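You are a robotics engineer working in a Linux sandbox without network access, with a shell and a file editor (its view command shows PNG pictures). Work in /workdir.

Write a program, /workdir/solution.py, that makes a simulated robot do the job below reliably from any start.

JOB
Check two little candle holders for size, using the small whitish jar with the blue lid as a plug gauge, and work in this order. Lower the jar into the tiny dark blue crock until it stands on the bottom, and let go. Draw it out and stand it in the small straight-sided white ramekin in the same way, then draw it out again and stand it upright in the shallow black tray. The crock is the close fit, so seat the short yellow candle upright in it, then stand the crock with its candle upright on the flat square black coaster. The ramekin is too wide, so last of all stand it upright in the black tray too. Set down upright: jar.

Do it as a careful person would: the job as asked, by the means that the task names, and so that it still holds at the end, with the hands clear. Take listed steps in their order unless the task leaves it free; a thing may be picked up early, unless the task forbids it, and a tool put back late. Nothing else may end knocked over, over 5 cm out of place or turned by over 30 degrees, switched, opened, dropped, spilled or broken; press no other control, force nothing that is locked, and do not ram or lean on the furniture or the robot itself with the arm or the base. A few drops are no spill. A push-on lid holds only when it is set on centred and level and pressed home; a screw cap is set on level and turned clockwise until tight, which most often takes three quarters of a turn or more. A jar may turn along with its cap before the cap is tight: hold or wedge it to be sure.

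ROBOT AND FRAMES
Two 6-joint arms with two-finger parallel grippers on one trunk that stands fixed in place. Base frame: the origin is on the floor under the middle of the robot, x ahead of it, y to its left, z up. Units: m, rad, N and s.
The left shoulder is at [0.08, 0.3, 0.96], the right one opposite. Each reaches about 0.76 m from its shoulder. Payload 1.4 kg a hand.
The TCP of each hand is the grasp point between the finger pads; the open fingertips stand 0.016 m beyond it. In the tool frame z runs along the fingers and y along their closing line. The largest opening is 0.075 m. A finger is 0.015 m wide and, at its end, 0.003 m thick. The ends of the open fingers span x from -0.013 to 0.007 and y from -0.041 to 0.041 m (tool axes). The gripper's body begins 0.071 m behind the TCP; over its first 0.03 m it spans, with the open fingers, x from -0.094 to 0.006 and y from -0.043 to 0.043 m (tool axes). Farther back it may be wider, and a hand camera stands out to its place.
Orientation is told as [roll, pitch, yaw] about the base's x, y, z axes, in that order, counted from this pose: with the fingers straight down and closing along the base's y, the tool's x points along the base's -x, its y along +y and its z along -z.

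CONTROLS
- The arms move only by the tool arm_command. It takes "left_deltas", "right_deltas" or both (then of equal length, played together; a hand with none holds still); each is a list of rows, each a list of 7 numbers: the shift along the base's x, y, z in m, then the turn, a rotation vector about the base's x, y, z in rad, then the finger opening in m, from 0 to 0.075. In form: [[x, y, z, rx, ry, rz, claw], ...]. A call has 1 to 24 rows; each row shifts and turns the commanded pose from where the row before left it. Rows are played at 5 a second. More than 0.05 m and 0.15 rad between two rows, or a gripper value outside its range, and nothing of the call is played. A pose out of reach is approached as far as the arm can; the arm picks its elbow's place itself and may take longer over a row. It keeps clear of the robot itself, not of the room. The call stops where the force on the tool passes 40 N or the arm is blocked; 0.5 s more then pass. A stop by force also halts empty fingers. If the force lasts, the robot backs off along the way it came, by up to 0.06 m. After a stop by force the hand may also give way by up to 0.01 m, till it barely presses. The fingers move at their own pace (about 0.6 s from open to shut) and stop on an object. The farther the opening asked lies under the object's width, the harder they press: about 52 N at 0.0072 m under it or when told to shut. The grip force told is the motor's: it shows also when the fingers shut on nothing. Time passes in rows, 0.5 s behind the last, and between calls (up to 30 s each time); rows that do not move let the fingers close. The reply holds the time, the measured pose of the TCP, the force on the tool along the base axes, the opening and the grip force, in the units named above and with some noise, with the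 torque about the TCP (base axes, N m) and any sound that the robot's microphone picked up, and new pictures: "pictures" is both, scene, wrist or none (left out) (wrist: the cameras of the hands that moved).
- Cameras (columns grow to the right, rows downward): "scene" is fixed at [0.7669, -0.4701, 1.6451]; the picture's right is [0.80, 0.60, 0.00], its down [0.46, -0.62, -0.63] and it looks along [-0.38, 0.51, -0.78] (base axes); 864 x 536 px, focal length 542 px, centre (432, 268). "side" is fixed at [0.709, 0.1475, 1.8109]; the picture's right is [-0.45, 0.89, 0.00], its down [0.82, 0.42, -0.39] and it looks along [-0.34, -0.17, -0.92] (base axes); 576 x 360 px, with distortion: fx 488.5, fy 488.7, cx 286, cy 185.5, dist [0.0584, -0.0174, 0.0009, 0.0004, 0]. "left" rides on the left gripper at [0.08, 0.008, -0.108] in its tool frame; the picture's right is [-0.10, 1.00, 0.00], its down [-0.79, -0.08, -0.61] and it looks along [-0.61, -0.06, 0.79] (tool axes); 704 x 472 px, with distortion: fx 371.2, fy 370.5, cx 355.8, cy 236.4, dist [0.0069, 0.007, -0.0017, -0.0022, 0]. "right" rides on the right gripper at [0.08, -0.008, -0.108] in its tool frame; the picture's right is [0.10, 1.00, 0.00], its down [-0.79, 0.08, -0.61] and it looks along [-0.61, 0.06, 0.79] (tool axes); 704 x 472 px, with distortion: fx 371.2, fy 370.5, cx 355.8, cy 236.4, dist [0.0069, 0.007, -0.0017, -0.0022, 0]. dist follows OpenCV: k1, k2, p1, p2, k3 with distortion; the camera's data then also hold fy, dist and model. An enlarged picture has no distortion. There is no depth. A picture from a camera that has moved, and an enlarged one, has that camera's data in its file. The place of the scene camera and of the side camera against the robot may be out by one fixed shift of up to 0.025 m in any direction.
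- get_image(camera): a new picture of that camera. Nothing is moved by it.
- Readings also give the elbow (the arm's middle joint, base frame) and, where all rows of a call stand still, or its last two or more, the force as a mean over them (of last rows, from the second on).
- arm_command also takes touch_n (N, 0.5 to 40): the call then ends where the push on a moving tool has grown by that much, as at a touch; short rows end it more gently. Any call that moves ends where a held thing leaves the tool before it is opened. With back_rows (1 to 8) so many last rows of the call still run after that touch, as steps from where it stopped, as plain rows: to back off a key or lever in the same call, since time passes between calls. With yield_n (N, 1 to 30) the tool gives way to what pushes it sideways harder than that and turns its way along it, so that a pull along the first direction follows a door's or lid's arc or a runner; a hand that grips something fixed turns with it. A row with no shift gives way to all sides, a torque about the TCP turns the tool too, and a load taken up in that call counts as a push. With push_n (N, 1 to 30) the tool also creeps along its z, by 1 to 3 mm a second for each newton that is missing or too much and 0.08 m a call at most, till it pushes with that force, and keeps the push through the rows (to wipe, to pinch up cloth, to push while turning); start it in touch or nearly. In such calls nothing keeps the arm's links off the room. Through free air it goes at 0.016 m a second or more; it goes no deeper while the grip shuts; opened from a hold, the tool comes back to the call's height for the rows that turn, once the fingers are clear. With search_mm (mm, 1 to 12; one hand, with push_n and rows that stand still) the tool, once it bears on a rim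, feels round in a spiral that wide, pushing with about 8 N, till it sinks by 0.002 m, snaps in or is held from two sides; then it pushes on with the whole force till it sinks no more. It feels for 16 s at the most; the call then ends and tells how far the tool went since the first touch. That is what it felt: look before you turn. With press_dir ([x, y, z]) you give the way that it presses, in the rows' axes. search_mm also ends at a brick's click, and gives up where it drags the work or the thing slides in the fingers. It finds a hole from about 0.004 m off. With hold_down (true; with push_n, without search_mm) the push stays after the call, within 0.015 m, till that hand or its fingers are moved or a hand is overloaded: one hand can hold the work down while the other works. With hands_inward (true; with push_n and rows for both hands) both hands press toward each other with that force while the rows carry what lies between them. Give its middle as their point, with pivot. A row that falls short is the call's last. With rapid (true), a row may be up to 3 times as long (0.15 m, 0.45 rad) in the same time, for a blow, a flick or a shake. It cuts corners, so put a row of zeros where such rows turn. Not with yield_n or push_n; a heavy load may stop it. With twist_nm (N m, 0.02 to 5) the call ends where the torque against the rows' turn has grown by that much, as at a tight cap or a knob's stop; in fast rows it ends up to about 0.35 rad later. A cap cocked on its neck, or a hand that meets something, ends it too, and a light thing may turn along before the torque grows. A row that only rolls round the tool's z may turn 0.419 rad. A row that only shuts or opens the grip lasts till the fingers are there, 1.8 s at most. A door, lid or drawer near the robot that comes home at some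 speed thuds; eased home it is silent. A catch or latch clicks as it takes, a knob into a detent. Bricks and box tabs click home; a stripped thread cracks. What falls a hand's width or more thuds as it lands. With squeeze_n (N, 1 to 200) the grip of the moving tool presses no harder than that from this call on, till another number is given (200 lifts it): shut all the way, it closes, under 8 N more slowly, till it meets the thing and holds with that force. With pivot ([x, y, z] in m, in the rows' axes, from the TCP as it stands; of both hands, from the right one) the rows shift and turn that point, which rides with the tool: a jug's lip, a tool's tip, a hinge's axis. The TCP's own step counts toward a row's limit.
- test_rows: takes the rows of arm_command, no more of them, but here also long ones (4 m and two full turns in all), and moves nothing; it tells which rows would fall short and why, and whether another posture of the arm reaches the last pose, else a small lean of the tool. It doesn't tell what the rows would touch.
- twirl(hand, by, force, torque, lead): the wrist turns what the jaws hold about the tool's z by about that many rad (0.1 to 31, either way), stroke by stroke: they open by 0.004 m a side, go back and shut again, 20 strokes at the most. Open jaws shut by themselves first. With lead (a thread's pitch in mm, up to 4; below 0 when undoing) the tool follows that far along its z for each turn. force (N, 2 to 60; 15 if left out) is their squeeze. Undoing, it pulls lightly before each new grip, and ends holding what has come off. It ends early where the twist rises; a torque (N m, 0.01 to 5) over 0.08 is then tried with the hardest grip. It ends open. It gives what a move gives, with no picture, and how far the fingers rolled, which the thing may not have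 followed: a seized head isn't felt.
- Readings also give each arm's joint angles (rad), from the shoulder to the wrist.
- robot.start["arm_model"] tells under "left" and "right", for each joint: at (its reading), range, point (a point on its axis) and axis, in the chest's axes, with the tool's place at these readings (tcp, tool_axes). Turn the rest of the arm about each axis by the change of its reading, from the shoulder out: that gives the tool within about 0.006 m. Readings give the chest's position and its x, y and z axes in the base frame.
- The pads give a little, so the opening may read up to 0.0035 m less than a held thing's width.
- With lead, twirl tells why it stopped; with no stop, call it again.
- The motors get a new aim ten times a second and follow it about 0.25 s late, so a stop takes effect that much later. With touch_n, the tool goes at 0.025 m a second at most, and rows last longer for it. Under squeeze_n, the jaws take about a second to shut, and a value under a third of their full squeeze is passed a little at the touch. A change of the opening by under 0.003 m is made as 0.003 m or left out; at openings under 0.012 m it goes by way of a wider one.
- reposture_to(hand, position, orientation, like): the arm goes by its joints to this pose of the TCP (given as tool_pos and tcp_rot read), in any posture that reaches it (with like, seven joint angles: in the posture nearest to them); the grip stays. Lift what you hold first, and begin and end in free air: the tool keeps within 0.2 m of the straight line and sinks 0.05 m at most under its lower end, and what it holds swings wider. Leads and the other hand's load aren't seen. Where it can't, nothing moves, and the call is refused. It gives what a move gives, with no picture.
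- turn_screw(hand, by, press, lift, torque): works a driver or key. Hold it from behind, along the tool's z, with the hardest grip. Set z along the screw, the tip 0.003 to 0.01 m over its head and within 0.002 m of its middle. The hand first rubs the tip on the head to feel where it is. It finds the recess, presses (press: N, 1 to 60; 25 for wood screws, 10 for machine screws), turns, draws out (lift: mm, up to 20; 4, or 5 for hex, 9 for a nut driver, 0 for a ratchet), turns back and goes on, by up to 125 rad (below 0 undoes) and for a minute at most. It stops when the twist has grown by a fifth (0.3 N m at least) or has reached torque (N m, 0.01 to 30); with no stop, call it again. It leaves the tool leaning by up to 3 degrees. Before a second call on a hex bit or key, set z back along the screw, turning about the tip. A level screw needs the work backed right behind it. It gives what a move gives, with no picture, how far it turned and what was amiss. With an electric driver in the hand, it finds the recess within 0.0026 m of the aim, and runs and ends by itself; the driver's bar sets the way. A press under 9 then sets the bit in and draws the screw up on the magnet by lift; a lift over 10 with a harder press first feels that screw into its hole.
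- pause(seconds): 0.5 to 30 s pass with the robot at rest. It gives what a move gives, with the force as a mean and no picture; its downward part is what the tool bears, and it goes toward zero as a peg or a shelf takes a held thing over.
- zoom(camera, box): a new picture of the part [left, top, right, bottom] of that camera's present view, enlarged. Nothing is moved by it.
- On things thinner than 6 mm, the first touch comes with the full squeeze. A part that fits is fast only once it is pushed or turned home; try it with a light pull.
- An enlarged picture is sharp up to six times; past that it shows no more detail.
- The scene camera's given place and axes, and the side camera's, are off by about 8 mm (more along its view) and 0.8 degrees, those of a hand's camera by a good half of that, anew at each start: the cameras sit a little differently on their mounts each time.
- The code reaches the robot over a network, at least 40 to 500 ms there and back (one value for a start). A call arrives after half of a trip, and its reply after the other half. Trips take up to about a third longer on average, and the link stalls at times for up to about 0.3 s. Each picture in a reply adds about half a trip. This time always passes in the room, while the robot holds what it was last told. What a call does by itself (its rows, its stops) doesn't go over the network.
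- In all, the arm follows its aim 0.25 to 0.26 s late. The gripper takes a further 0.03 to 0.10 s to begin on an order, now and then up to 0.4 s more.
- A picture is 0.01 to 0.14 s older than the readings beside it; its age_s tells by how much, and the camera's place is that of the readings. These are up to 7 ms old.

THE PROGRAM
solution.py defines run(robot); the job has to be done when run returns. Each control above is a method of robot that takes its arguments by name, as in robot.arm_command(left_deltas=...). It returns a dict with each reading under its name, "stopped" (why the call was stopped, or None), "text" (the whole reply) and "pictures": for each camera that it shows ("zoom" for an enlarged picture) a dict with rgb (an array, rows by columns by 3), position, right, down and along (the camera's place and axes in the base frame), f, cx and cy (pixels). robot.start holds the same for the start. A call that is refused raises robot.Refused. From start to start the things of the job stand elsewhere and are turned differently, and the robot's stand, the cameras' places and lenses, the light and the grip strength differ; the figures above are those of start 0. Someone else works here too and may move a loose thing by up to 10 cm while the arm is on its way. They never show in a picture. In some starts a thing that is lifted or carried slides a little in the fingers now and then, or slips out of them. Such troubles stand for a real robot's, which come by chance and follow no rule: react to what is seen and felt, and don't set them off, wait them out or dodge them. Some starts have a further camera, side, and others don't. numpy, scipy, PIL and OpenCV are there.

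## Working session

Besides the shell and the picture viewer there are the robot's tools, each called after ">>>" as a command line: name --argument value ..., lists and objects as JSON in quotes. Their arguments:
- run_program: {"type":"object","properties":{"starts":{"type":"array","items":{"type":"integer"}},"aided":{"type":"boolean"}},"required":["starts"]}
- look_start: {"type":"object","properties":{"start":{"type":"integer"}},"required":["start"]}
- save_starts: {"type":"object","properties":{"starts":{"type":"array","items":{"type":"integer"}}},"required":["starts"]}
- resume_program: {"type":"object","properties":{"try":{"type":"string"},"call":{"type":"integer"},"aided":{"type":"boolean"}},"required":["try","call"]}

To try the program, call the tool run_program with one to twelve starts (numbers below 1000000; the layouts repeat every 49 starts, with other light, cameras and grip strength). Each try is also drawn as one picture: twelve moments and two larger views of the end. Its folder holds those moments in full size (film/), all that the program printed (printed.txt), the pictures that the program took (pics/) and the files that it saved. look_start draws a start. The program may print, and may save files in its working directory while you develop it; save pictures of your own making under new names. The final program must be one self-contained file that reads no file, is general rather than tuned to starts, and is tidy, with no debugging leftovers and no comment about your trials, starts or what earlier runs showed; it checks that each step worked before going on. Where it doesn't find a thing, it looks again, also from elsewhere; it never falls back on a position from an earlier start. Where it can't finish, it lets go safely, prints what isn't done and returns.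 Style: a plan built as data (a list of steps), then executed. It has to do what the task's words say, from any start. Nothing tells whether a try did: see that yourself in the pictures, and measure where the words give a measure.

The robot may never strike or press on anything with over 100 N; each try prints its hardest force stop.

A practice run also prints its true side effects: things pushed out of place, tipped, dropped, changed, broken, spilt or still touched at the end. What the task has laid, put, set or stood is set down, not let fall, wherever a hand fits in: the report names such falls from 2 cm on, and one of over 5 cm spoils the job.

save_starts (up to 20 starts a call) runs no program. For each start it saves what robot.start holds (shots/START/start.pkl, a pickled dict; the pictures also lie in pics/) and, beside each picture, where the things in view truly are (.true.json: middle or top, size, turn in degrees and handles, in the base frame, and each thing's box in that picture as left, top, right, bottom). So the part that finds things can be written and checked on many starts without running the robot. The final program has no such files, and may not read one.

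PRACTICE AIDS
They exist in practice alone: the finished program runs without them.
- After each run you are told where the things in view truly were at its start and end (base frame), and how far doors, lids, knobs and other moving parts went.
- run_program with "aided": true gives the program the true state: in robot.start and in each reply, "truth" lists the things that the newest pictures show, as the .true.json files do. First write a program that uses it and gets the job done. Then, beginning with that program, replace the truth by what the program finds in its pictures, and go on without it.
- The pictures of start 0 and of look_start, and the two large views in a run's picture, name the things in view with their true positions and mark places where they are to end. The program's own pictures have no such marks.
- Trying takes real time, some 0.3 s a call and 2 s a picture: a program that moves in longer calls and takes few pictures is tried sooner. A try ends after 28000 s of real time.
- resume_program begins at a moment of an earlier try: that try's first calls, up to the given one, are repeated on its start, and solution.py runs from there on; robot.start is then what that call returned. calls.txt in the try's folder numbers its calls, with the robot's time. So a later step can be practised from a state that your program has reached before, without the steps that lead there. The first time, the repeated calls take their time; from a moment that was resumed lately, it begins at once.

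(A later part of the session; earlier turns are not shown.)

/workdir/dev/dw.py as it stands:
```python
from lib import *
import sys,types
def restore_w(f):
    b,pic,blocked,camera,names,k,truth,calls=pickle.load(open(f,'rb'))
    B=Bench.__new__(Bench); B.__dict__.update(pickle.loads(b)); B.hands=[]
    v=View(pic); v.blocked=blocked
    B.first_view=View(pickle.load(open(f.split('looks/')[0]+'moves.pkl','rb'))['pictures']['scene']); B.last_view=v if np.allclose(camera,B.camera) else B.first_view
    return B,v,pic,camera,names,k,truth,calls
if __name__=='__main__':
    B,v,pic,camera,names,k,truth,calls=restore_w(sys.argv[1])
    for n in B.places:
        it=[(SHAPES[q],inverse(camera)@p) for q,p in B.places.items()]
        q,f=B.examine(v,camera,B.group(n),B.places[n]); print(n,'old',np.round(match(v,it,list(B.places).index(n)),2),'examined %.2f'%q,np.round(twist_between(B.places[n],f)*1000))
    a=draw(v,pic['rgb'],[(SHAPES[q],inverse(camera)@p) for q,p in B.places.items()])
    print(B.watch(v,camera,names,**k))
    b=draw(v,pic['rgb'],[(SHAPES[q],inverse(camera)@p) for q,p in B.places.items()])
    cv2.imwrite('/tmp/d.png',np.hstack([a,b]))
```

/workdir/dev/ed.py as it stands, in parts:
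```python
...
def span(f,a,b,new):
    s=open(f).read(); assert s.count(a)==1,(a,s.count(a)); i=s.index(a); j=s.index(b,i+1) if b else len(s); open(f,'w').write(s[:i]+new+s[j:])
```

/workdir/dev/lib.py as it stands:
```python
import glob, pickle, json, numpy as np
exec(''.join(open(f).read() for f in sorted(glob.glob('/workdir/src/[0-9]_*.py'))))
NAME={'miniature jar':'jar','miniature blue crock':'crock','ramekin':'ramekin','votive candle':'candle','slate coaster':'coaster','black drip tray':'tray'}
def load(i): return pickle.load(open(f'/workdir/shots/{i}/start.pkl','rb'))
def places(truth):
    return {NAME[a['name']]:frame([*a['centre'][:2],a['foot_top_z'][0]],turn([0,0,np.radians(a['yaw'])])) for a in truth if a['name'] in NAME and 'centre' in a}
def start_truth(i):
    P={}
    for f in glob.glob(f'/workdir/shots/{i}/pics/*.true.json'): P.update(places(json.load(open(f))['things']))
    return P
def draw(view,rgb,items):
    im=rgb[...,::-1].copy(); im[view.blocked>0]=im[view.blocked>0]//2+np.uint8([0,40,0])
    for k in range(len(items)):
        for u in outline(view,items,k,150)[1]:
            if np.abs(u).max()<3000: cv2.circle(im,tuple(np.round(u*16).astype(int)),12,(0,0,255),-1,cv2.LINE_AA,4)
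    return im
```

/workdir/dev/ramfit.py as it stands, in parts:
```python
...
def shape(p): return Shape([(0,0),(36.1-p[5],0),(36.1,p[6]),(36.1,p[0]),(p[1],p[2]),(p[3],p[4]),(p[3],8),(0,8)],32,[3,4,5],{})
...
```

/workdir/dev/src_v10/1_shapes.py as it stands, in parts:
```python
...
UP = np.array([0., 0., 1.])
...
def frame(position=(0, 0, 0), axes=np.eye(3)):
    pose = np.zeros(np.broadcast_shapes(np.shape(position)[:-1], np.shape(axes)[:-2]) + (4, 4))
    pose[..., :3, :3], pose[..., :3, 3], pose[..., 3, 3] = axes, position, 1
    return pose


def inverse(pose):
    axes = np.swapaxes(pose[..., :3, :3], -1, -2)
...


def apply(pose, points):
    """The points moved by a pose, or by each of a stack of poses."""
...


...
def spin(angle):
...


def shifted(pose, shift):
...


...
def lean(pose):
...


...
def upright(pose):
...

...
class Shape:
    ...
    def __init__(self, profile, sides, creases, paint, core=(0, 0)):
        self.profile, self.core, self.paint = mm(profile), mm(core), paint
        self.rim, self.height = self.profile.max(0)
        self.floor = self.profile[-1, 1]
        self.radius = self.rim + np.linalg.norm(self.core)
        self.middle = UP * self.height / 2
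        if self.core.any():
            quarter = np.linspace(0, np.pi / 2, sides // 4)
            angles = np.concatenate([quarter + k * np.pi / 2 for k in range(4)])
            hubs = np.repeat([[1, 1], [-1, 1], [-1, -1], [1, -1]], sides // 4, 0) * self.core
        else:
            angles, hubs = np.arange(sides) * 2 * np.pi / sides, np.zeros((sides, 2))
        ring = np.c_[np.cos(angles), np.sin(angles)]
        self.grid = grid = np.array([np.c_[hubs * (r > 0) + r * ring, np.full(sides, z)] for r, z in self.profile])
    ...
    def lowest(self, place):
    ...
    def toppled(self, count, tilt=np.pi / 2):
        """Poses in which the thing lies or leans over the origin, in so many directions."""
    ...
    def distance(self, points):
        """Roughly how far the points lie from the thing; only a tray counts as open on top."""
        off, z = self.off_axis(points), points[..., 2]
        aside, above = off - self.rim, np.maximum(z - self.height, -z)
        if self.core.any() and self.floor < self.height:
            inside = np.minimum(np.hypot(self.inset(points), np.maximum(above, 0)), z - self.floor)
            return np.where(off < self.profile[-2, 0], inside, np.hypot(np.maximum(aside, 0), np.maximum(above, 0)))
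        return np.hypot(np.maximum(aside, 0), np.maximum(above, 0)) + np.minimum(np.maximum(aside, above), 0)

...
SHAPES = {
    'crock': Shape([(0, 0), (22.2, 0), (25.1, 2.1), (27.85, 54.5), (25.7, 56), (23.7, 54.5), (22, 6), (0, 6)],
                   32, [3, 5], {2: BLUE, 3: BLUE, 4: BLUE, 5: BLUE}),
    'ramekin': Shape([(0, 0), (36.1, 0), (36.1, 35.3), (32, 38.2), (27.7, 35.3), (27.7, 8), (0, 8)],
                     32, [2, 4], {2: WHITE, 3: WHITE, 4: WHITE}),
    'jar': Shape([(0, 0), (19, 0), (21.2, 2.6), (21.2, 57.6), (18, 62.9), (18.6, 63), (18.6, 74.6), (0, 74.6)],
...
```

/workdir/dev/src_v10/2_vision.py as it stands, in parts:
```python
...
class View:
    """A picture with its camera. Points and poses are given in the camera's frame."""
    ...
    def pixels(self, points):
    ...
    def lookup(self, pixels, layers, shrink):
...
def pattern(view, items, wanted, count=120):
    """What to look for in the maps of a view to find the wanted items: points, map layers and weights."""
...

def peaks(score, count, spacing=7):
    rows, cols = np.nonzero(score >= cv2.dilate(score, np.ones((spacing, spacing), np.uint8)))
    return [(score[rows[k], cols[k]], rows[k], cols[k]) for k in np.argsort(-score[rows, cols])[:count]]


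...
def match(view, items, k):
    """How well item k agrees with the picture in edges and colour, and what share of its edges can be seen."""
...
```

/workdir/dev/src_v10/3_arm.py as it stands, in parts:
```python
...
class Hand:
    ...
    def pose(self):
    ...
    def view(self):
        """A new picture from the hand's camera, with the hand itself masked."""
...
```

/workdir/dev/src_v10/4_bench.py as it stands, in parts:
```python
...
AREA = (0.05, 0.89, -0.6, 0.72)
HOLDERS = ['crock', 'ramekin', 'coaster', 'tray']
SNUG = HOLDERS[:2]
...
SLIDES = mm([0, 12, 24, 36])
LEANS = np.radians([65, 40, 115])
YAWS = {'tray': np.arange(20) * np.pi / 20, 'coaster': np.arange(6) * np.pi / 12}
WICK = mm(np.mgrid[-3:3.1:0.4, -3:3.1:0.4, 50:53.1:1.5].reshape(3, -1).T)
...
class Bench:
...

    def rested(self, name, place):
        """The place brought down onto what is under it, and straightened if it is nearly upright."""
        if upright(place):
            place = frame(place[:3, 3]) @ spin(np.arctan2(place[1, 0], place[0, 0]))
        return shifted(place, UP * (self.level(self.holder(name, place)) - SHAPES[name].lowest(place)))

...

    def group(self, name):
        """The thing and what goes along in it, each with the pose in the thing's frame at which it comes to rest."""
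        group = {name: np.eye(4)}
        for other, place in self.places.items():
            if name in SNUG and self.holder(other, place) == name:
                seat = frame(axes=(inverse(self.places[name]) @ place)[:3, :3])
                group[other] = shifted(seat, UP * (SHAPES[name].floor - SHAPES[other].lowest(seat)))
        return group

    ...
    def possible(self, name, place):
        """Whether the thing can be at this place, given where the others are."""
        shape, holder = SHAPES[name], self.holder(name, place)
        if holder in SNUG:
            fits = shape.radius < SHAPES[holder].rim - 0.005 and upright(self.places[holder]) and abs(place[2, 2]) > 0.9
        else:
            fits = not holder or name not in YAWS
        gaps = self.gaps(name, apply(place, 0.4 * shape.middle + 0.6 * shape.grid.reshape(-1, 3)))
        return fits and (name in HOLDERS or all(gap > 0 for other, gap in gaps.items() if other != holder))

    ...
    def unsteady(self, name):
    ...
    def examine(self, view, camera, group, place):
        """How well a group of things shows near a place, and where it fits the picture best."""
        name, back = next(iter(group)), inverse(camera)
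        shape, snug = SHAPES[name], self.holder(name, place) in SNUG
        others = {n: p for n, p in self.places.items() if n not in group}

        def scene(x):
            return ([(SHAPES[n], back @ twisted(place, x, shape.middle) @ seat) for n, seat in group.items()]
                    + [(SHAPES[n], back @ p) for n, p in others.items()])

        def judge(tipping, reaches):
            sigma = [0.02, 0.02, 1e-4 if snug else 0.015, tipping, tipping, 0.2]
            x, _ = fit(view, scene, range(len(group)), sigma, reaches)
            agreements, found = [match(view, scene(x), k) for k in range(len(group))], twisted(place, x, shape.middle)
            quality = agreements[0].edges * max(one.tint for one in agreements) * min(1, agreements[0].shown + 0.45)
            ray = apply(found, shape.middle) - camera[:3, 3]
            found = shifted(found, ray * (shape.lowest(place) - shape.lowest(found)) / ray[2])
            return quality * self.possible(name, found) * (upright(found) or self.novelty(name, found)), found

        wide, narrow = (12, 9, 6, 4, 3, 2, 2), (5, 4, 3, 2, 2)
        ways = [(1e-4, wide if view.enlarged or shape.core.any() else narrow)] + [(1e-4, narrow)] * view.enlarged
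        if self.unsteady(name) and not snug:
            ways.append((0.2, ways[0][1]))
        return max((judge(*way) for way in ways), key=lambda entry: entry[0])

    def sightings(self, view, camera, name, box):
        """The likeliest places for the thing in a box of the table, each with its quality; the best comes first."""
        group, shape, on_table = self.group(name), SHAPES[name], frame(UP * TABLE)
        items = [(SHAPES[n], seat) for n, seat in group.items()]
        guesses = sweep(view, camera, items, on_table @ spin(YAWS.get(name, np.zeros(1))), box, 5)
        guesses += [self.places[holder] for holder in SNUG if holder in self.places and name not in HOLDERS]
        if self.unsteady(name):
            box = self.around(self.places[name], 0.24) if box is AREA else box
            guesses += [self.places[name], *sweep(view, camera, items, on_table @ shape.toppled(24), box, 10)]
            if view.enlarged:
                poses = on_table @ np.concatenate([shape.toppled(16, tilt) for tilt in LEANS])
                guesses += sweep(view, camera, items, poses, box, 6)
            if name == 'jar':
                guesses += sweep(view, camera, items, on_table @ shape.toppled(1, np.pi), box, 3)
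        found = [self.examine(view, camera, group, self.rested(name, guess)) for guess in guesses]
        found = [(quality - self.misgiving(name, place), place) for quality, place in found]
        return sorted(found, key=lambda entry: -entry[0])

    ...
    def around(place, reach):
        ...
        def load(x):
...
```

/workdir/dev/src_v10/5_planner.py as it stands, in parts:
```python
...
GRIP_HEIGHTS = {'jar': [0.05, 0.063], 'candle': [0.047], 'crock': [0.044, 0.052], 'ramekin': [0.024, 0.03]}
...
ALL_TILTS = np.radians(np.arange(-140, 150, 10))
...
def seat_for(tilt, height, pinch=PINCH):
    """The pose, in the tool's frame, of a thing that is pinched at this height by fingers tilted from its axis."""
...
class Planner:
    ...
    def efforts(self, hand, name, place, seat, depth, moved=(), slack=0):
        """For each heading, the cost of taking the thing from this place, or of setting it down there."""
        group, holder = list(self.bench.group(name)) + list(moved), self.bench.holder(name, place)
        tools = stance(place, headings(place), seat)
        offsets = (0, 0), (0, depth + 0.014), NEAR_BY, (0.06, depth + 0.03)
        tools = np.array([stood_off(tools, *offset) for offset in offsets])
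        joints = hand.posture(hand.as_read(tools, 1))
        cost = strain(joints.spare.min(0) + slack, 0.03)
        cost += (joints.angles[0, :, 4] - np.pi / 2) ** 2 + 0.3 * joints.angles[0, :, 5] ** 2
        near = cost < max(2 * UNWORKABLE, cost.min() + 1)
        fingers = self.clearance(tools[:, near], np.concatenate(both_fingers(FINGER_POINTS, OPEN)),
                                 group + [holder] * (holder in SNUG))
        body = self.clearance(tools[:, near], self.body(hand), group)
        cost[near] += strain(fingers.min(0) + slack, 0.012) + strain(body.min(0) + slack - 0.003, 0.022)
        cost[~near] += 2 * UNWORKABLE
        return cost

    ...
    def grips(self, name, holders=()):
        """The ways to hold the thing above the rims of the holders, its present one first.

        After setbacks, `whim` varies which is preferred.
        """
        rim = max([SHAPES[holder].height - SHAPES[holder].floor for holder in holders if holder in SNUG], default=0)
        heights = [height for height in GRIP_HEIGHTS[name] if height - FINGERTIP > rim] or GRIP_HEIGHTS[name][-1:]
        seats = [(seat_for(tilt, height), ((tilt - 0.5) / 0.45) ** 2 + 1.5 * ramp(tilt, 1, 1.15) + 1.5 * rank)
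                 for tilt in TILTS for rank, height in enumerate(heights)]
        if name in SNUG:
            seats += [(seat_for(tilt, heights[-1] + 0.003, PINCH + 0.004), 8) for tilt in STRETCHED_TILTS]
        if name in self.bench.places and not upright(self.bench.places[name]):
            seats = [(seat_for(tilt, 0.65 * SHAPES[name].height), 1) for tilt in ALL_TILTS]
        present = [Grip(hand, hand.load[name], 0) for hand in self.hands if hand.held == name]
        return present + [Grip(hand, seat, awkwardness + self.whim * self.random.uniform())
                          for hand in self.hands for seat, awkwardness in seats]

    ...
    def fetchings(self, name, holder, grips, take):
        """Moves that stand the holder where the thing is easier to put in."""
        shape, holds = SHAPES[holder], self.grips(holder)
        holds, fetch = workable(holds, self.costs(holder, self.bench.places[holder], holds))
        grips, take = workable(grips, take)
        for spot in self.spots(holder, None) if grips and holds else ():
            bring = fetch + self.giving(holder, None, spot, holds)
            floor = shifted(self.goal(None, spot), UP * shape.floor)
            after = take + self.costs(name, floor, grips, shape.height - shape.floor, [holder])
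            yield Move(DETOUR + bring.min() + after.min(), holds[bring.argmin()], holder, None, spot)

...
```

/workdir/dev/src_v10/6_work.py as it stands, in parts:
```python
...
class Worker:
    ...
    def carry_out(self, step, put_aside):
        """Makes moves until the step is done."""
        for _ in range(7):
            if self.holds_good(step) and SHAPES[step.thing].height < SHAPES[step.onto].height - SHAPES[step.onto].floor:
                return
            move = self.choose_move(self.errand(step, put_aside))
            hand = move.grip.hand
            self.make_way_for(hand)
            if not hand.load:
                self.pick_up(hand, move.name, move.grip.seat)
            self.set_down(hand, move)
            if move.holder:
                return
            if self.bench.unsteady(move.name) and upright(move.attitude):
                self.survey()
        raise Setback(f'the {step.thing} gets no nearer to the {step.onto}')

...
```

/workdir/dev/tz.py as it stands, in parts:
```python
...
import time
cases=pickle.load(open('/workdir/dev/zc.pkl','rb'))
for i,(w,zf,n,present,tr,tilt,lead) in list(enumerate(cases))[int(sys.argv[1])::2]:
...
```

View /workdir/runs/039_start116/film.png

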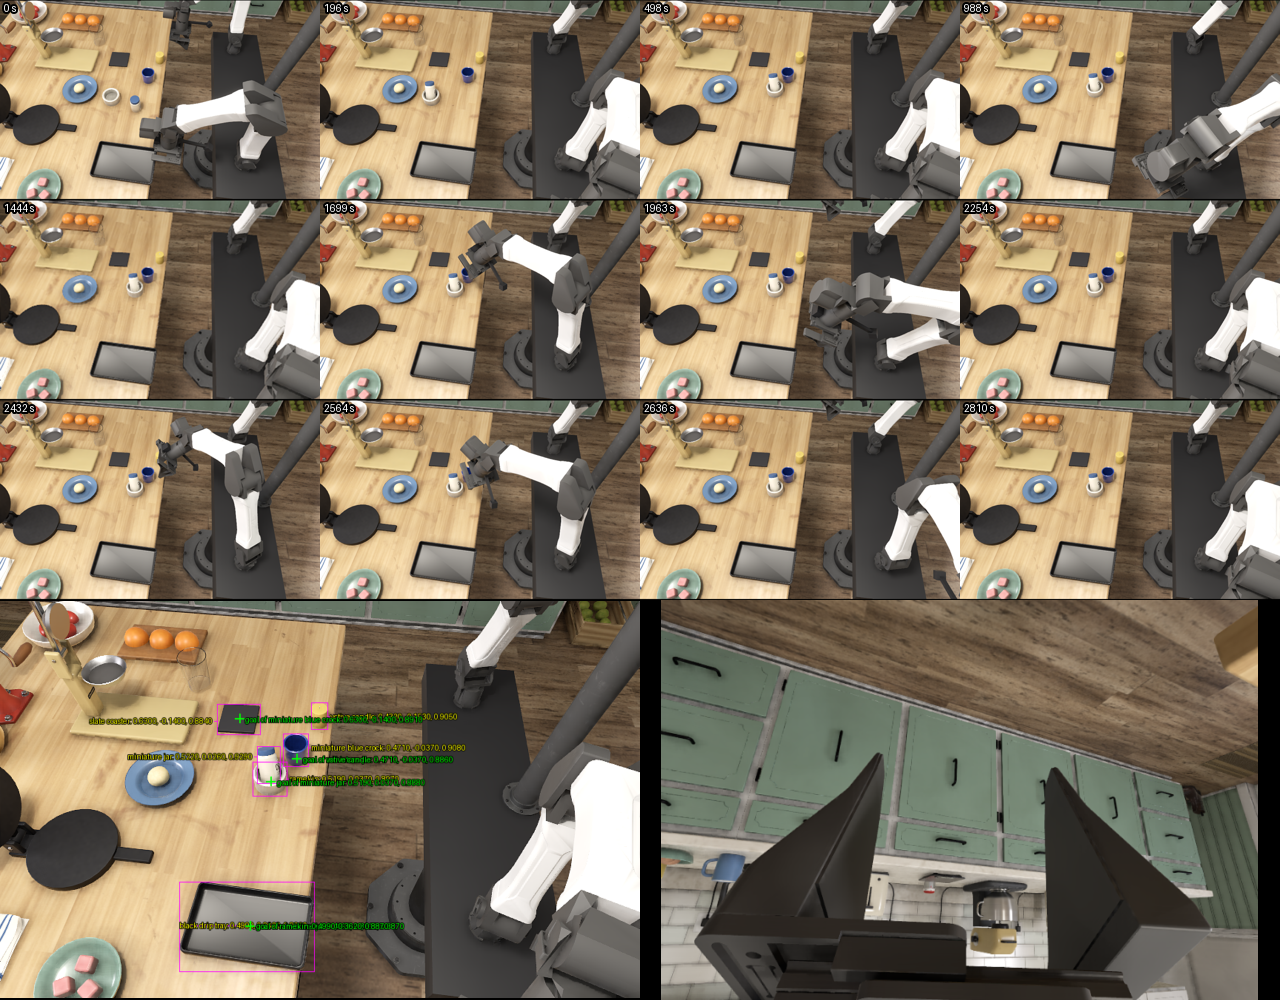

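```bash
cd /workdir && cat > dev/slips.py <<'EOF'
import glob,re
tot=0
for d in sorted(glob.glob('/workdir/runs/*/dbg.txt')):
    L=open(d).read().split('\n')
    if any(l.startswith('DROP') or l.startswith('KNOCK') for l in L): continue
    tot+=1
    for i,l in enumerate(L):
        if l.startswith('SETBACK') and 'slipped' in l:
            mv=[x for x in L[:i] if x.startswith('MOVE')]; 
            j=max([k for k in range(i) if re.match(r'  c\d+ .* n6 d\[0.0 0.0 0.0\]',L[k])] or [0])
            cs=[x for x in L[j:i] if x.startswith('  c')]
            t=[int(re.search(r' t(\d+)',x).group(1)) for x in cs]
            got=[list(map(float,re.search(r'got\[(.*?)\]',x).group(1).split())) for x in cs]
            s=[round(sum(g[k] for g in got)) for k in range(3)]
            h=[x for x in L[i:] if x.startswith('HUNT') or 'truetilt' in x]
            print(d.split('/')[-2],mv[-1][5:32] if mv else '','| after',t[-1]-t[0] if t else '','s moved',s,'|',re.findall(r'true.*',h[0])[0][:30] if h else '')
print(tot)
EOF
python dev/slips.py; awk '/^L20 /,/^HUNT c136/' runs/039_start116/dbg.txt | cut -c1-170
```

```text
009_start7 left jar > ramekin [0 0 0]  | after 11 s moved [-55, 148, 63] | 
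009_start8 right jar > ramekin [0 0 0] | after 3 s moved [1, -1, 21] | 
016_start12 right candle > crock [0 0 0 | after 4 s moved [40, 4, 83] | 
025_start19 left jar > crock [0 0 0] ti | after 6 s moved [-13, 38, 80] | truetilt 0
025_start19 right crock > coaster [0 0  | after 5 s moved [6, -77, 77] | truetilt 0 candle axis[0.00 0.
025_start19 right crock > coaster [0 0  | after 5 s moved [4, 4, 24] | truetilt 0 candle axis[0.71 0.
025_start19 right crock > coaster [0 0  | after 7 s moved [-21, -153, 115] | truetilt 0 candle axis[0.00 0.
025_start23 left jar > crock [0 0 0] ti | after 4 s moved [45, -18, 110] | truetilt 90
025_start26 right candle > crock [0 0 0 | after 16 s moved [132, -68, 66] | truetilt 0
027_start30 right jar > ramekin [0 0 0] | after 13 s moved [-48, 83, 69] | truetilt 59
027_start31 left jar > ramekin [0 0 0]  | after 10 s moved [-23, 32, 90] | truetilt 90
027_start31 left jar > None [525 300 88 | after 11 s moved [20, -69, 50] | truetilt 90
027_start31 left jar > ramekin [0 0 0]  | after 6 s moved [24, 28, 47] | truetilt 0 tray axis[0.00 0.00
035_start81 left ramekin > tray [45 -12 | after 13 s moved [-306, 134, 77] | true [335 442 897] 0
037_start99 right crock > coaster [0 0  | after 7 s moved [-62, -30, 41] | true [609 -130 907] 88
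037_start99 right crock > None [425 -22 | after 4 s moved [4, 0, 35] | true [626 -118 907] 89
039_start116 left jar > tray [45 12 0] t | after 6 s moved [2, 0, 50] | true [614 80 929] 34
039_start117 left jar > crock [0 0 0] ti | after 5 s moved [10, 52, 54] | true [581 86 917] 0
82
L20 c115 l jar: ram 0.85/0.8 coa 0.98/0.6 jar 0.82/0.7 | jump[0.2 -0.5 0.7][0.0 -0.2 0.1] 0.5s 
  c116 t170 l n1 d[-0.8 2.1 -0.7] got[1.3 1.9 0.7] F[5 -2 2] o74.8 g0 
  c117 t171 l n1 d[-1.7 0.1 -0.8] got[-2.0 0.9 -2.3] F[2 -2 1] o74.8 g0 
  c118 t172 l n1 d[0.3 -0.8 1.5] got[0.4 -0.3 -0.4] F[2 -2 1] o74.8 g0 
  c119 t173 l n1 d[-0.1 -0.5 1.9] got[-0.1 -0.2 0.0] F[2 -0 2] o74.8 g0 
  c120 t174 l n1 d[0.0 -0.3 1.9] got[-0.4 -0.9 0.1] F[-3 -0 -2] o74.8 g0 
  c121 t174 l n1 d[0.4 0.6 1.8] got[0.4 1.0 0.0] F[2 -1 -0] o74.8 g0 
  c122 t175 l n1 d[0.0 -0.4 1.8] got[0.0 0.0 0.4] F[7 -2 -0] o74.8 g0 
  c123 t178 l n6 d[0.0 0.0 0.0] got[0.5 -0.2 -0.7] F[2 -1 -0] o40.9 g35 
  c124 t180 l n2 d[-0.0 0.0 15.0] got[-5.1 2.4 5.4] F[-2 -0 -3] o40.9 g35 
  c125 t181 l n2 d[5.1 -2.4 15.0] got[4.1 -2.9 15.1] F[-3 1 -4] o40.9 g35 
  c126 t182 l n2 d[0.9 0.6 15.0] got[2.2 -0.9 23.1] F[4 -1 0] o40.9 g34 
  c127 t182 l n1 d[-1.3 1.5 6.1] got[-0.9 2.3 7.5] F[-7 2 -4] o41.8 g0 
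  c128 t184 l n20 d[-153.2 232.1 -11.0] got[1.2 -0.5 0.0] F[-10 3 -4] o0.0 g8 stopped in row 1 (left hand): the held thing left the tool; the commanded pose is now the me
  TEXT time_s: 183.8 | left_tool_pos: [0.6151, 0.094, 0.9915] | left_tcp_rot: [-0.082, -0.789, -0.257] | left_ft_force: [-9.7, 3.4, -4.3] | left_moment: [-0.03, -0.07, 0.
SETBACK c128 the jar has slipped out of the fingers
  c129 t186 l n4 d[0.0 0.0 0.0] got[0.6 0.9 -1.5] F[5 -1 2] o75.0 g0 
  c130 t188 l n7 d[-57.5 18.7 46.3] got[-56.0 19.6 43.3] F[10 -3 4] o75.0 g0 
  c131 t193 l n24 d[-252.1 291.7 10.9] got[-250.2 291.8 19.2] F[2 -1 1] o75.0 g0 
  c132 t196 l n12 d[-161.8 117.9 10.4] got[-166.0 117.5 6.6] F[1 -4 -5] o75.0 g0 
HUNT c136 jar 0.40 [630 75 920] [-0.07 -0.16 0.98] true [614 80 929] 34
```

```bash
cd /workdir && cat > /tmp/e.py <<'EOF'
import sys
sys.path.insert(0,'/workdir/dev'); from ed import *
sub(S,"""        self.floor = self.profile[-1, 1]
""","""        self.floor = self.profile[-1, 1]
        self.depth, self.bore = self.height - self.floor, self.profile[-3, 0]
""")
sub(S,"if self.core.any() and self.floor < self.height:","if self.core.any() and self.depth:")
sub(V,"""def peaks(score""","""def resemblance(view, items, shrink):
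    \"\"\"How much the picture, at a reduced size, looks as if the first of the items were there.\"\"\"
    points, layers, weights = pattern(view, items, [0], 75)
    return view.lookup(view.pixels(points), layers, shrink) @ weights


def peaks(score""")
sub(B,"""LEANS = np.radians([65, 40, 115])
""","""LEANS, WEDGE_LEANS = np.radians([65, 40, 115]), np.radians([35, 55, 90])
""")
span(B,"    def rested(self","    def group(self",'''    def wedged(self, name, place):
        """Whether the thing, at this place, is caught aslant in the mouth of a standing holder."""
        holder = self.holder(name, place)
        return holder in SNUG and upright(self.places[holder]) and abs(place[2, 2]) < 0.9

    def rested(self, name, place):
        """The place brought down onto what is under it, and straightened if it is nearly upright."""
        holder = self.holder(name, place)
        level = self.level(holder)
        if upright(place):
            place = frame(place[:3, 3]) @ spin(np.arctan2(place[1, 0], place[0, 0]))
        elif self.wedged(name, place):
            cos, sin = abs(place[2, 2]), np.sin(lean(place))
            sunk = 2 * (SHAPES[holder].bore - SHAPES[name].rim * cos) * cos / sin
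            level += max(SHAPES[holder].depth - sunk, 0)
        return shifted(place, UP * (level - SHAPES[name].lowest(place)))

    def depth(self, name, place):
        """How far the thing has to rise from this place to be clear of what it stands in."""
        holder = self.holder(name, place)
        return SHAPES[holder].depth if holder else 0

''')
sub(B,"""                seat = frame(axes=(inverse(self.places[name]) @ place)[:3, :3])
                group[other] = shifted(seat, UP * (SHAPES[name].floor - SHAPES[other].lowest(seat)))
""","""                group[other] = inverse(self.places[name]) @ place
                if not self.wedged(other, place):
                    seat = frame(axes=group[other][:3, :3])
                    group[other] = shifted(seat, UP * (SHAPES[name].floor - SHAPES[other].lowest(seat)))
""")
sub(B,"""            fits = shape.radius < SHAPES[holder].rim - 0.005 and upright(self.places[holder]) and abs(place[2, 2]) > 0.9
""","""            fits = (shape.radius < SHAPES[holder].rim - 0.005 and upright(self.places[holder])
                    and (self.rested(name, place) - place)[2, 3] < 0.012)
""")
sub(B,"shape, snug = SHAPES[name], self.holder(name, place) in SNUG\n","shape, snug = SHAPES[name], self.holder(name, place) in SNUG and not self.wedged(name, place)\n")
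sub(B,"""    def sightings(self""",'''    def wedgings(self, view, camera, name, holder):
        """The likeliest places at which the thing may be caught aslant in the holder."""
        back, there = inverse(camera), self.places[holder]
        poses = np.concatenate([SHAPES[name].toppled(24, tilt) for tilt in WEDGE_LEANS])
        places = [self.rested(name, shifted(pose, there[:3, 3] + 0.025 * pose[:3, 2] * pose[2, 2])) for pose in poses]
        shrink = int(0.003 * view.focal[0] / np.linalg.norm((back @ there)[:3, 3])) + 1

        def unlikeness(place):
            return -resemblance(view, [(SHAPES[name], back @ place), (SHAPES[holder], back @ there)], shrink)

        return sorted(places, key=unlikeness)[:3]

    def sightings(self''')
sub(B,"""        guesses += [self.places[holder] for holder in SNUG if holder in self.places and name not in HOLDERS]
        if self.unsteady(name):
""","""        holders = [holder for holder in SNUG if holder in self.places and name not in HOLDERS]
        guesses += [self.places[holder] for holder in holders]
        if self.unsteady(name):
            guesses += [place for holder in holders for place in self.wedgings(view, camera, name, holder)]
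""")
sub(P,"group + [holder] * (holder in SNUG))","group + [holder] * (holder in SNUG and upright(place)))")
sub(P,"rim = max([SHAPES[holder].height - SHAPES[holder].floor for holder in holders if holder in SNUG], default=0)","rim = max([SHAPES[holder].depth for holder in holders if holder in SNUG], default=0)")
sub(P,"""            seats = [(seat_for(tilt, 0.65 * SHAPES[name].height), 1) for tilt in ALL_TILTS]
""","""            height = min((0.8 if rim else 0.65) * SHAPES[name].height, GRIP_HEIGHTS[name][0])
            seats = [(seat_for(tilt, height), 1) for tilt in ALL_TILTS]
""")
sub(P,"shape.height - shape.floor, [holder])","shape.depth, [holder])")
sub(W,"SHAPES[step.thing].height < SHAPES[step.onto].height - SHAPES[step.onto].floor:","SHAPES[step.thing].height < SHAPES[step.onto].depth:")
EOF
python /tmp/e.py; grep -n "height - .*floor" src/*.py; awk 'length>120{print FILENAME":"FNR": "$0}' src/*.py; cat dev/tz.py dev/tz.sh; ls runs/039_start116/looks | grep -E '^z(13|14|22)' | head; grep -n '^W' runs/039_start116/dbg.txt | sed -n '8,14p' | cut -c1-100
```

```text
src/1_shapes.py:131:        self.depth, self.bore = self.height - self.floor, self.profile[-3, 0]
from dw import *
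import time
cases=pickle.load(open('/workdir/dev/zc.pkl','rb'))
for i,(w,zf,n,present,tr,tilt,lead) in list(enumerate(cases))[int(sys.argv[1])::2]:
    if len(sys.argv)>2 and n not in sys.argv[2]: continue
    B,v,pic,camera,names,k,truth,calls=restore_w(w); zv=View(pickle.load(open(zf,'rb')),enlarged=True)
    t=time.time(); B.refuted[n]=[]; s=B.sightings(zv,B.camera,n,B.around(frame(lead),0.12)); L=[]
    for q,p in s:
        if all(not alike(p,o) for _,o in L): L.append((q,p))
    err=lambda p:np.linalg.norm(apply(p,SHAPES[n].middle)[:2]-tr)*1000
    ok=present and err(L[0][1])<7 and abs(np.degrees(lean(L[0][1]))-tilt)<12
    print('%03d'%i,zf[14:-4].replace('/looks',''),n,'OK ' if ok else 'BAD' if present else 'abs','true%d'%tilt,'%.0fs'%(time.time()-t),*['| %.2f t%.0f e%.0f'%(q,np.degrees(lean(p)),err(p)) for q,p in L[:2]],flush=True)
#!/bin/bash
cd /workdir; export OMP_NUM_THREADS=1
python dev/tz.py 0 $2 > /tmp/z0.txt & python dev/tz.py 1 $2 > /tmp/z1.txt; wait; sort /tmp/z0.txt /tmp/z1.txt > /tmp/$1.txt
python - <<F
import re,numpy as np
R=[l.split() for l in open('/tmp/$1.txt')]
for n in 'jar candle crock ramekin'.split():
    for k in 'OK BAD abs'.split():
        q=sorted(float(r[7]) for r in R if r[2]==n and r[3]==k)
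        if q: print(n,k,len(q),q[:8] if k=='OK' else q[::-1][:8])
print('time',np.mean([float(r[5][:-1]) for r in R]))
F
z134.jpg
z134.pkl
z135.jpg
z135.pkl
z136.jpg
z136.pkl
z140.jpg
z140.pkl
z141.jpg
z141.pkl
112:W8 c108 unseen ['crock', 'candle', 'coaster'] moved [] maperr ram[8 8] cro[11 7] can[10 7] tra[9
140:W9 c136 unseen ['jar'] moved [] maperr ram[7 10] cro[11 7] can[10 7] tra[9 9] coa[11 7] jar[13 2
144:W10 c142 unseen ['jar'] moved [] maperr ram[7 10] cro[11 7] can[10 7] tra[9 9] coa[11 7] jar[13 
148:W11 c148 unseen ['jar'] moved [] maperr ram[7 10] cro[11 7] can[10 7] tra[9 9] coa[11 7] jar[13 
154:W12 c154 unseen ['jar'] moved [] maperr ram[7 10] cro[11 7] can[10 7] tra[9 9] coa[11 7] jar[13 
157:W13 c157 unseen ['jar'] moved [] maperr ram[7 10] cro[11 7] can[10 7] tra[9 9] coa[11 7] jar[13 
160:W14 c159 unseen ['jar'] moved [] maperr ram[7 10] cro[11 7] can[10 7] tra[9 9] coa[11 7] jar[13 
```

```bash
cd /workdir/dev && cat > /tmp/c.py <<'EOF'
import sys; sys.path.insert(0,'/workdir/dev')
from dw import *
import time,os
run='/workdir/runs/039_start116/looks/'
for wn in (9,10,11,21,22,23):
    B,v,pic,camera,names,k,truth,calls=restore_w(run+'w%03d.pkl'%wn)
    if not np.allclose(camera,B.camera): continue
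    B.refuted.setdefault('jar',[]); tr=np.array(truth['jar']['centre'])
    for lab,view,box in [('whole',v,AREA)]+[('z%d'%c,View(pickle.load(open(run+'z%03d.pkl'%c,'rb')),enlarged=True),B.around(frame(tr),0.12)) for c in range(calls+1,calls+2) if os.path.exists(run+'z%03d.pkl'%c)]:
        t=time.time(); s=B.sightings(view,B.camera,'jar',box)
        print(wn,lab,'%.1fs'%(time.time()-t),np.round(tr*1000),truth['jar']['tilt'],*['| %.2f %s %s'%(q,np.round(apply(p,SHAPES['jar'].middle)*1000),np.round(p[:3,2],2)) for q,p in s[:2]])
EOF
OMP_NUM_THREADS=1 python /tmp/c.py
```

```text
9 whole 4.2s [614.  80. 929.] 34 | 0.87 [625.  87. 930.] [ 0.09 -0.57  0.82] | 0.83 [625.  88. 930.] [ 0.24 -0.87  0.43]
9 z134 5.1s [614.  80. 929.] 34 | 0.80 [625.  87. 930.] [ 0.08 -0.56  0.83] | 0.69 [625.  87. 929.] [ 0.25 -0.88  0.41]
10 whole 4.0s [614.  80. 929.] 34 | 0.87 [625.  87. 930.] [ 0.09 -0.57  0.82] | 0.82 [625.  88. 930.] [ 0.25 -0.87  0.43]
10 z140 5.2s [614.  80. 929.] 34 | 0.80 [625.  87. 930.] [ 0.08 -0.56  0.83] | 0.67 [625.  87. 929.] [ 0.25 -0.88  0.41]
11 whole 4.1s [614.  80. 929.] 34 | 0.87 [625.  87. 930.] [ 0.09 -0.57  0.82] | 0.83 [625.  88. 930.] [ 0.25 -0.87  0.43]
11 z146 4.6s [614.  80. 929.] 34 | 0.81 [625.  87. 930.] [ 0.08 -0.56  0.83] | 0.69 [625.  87. 929.] [ 0.25 -0.88  0.4 ]
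21 whole 4.4s [522.  26. 929.] 36 | 0.88 [532.  33. 930.] [ 0.18 -0.58  0.79] | 0.81 [531.  35. 932.] [ 0.27 -0.83  0.48]
21 z225 5.2s [522.  26. 929.] 36 | 0.88 [532.  33. 930.] [ 0.19 -0.56  0.81] | 0.74 [531.  34. 931.] [ 0.27 -0.85  0.45]
22 whole 4.3s [522.  26. 929.] 36 | 0.87 [532.  33. 930.] [ 0.18 -0.58  0.79] | 0.81 [531.  35. 932.] [ 0.27 -0.84  0.48]
22 z231 5.0s [522.  26. 929.] 36 | 0.88 [532.  33. 930.] [ 0.19 -0.56  0.81] | 0.73 [531.  34. 931.] [ 0.27 -0.85  0.45]
```

```bash
cd /workdir; ls; ls dev; wc -l src/*; cat dev/build.sh
```

```text
__pycache__
dev
pics
runs
shots
solution.py
src
start0
__pycache__
a.png
b.png
build.sh
calib.py
calib2.py
cams.pkl
crops.py
d1.py
drop.py
dw.py
dz.py
ed.py
ex.py
fing.pkl
fing.py
fl.py
fl2.py
fp.py
fq.py
grips.py
holds.py
hook.py
kin.py
knock.py
le.py
lib.py
lm.py
m0.png
m12.png
m16.png
m20.png
m24.png
m28.png
m32.png
m36.png
m4.png
m8.png
mo.py
mont.py
mv.py
nr.py
o0.txt
o1.txt
probe.py
prof.pkl
prof.py
qual.py
qual2.py
ramfit.py
reach.py
relook.py
replay.py
resume.py
rid.py
rs.sh
sb.sh
shapes.py
slips.py
src_v1
src_v10
src_v2
src_v3
src_v4
src_v5
src_v6
src_v7
src_v8
src_v9
st.py
t1.py
t2.py
t3.py
t4.py
t5.py
t6.py
t7.py
t8.py
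t9.py
tl.py
tp.py
tr.py
true.pkl
ts.py
tz.py
tz.sh
vis.py
vz.py
wick.py
zc.pkl
zc.py
  237 src/1_shapes.py
  284 src/2_vision.py
  234 src/3_arm.py
  339 src/4_bench.py
  339 src/5_planner.py
  329 src/6_work.py
 1762 total
#!/bin/bash
cd /workdir
if [ "$1" = final ]; then cat src/[0-9]_*.py > solution.py; else cat src/[0-9]_*.py dev/hook.py > solution.py; fi
if [ "$1" = knock -o "$1" = drop -o "$1" = resume ]; then cat dev/$1.py >> solution.py; echo "_WHAT='$2'.split(','); _SEED=${3:-0}" >> solution.py; fi
python -m py_compile solution.py && wc -l solution.py
```

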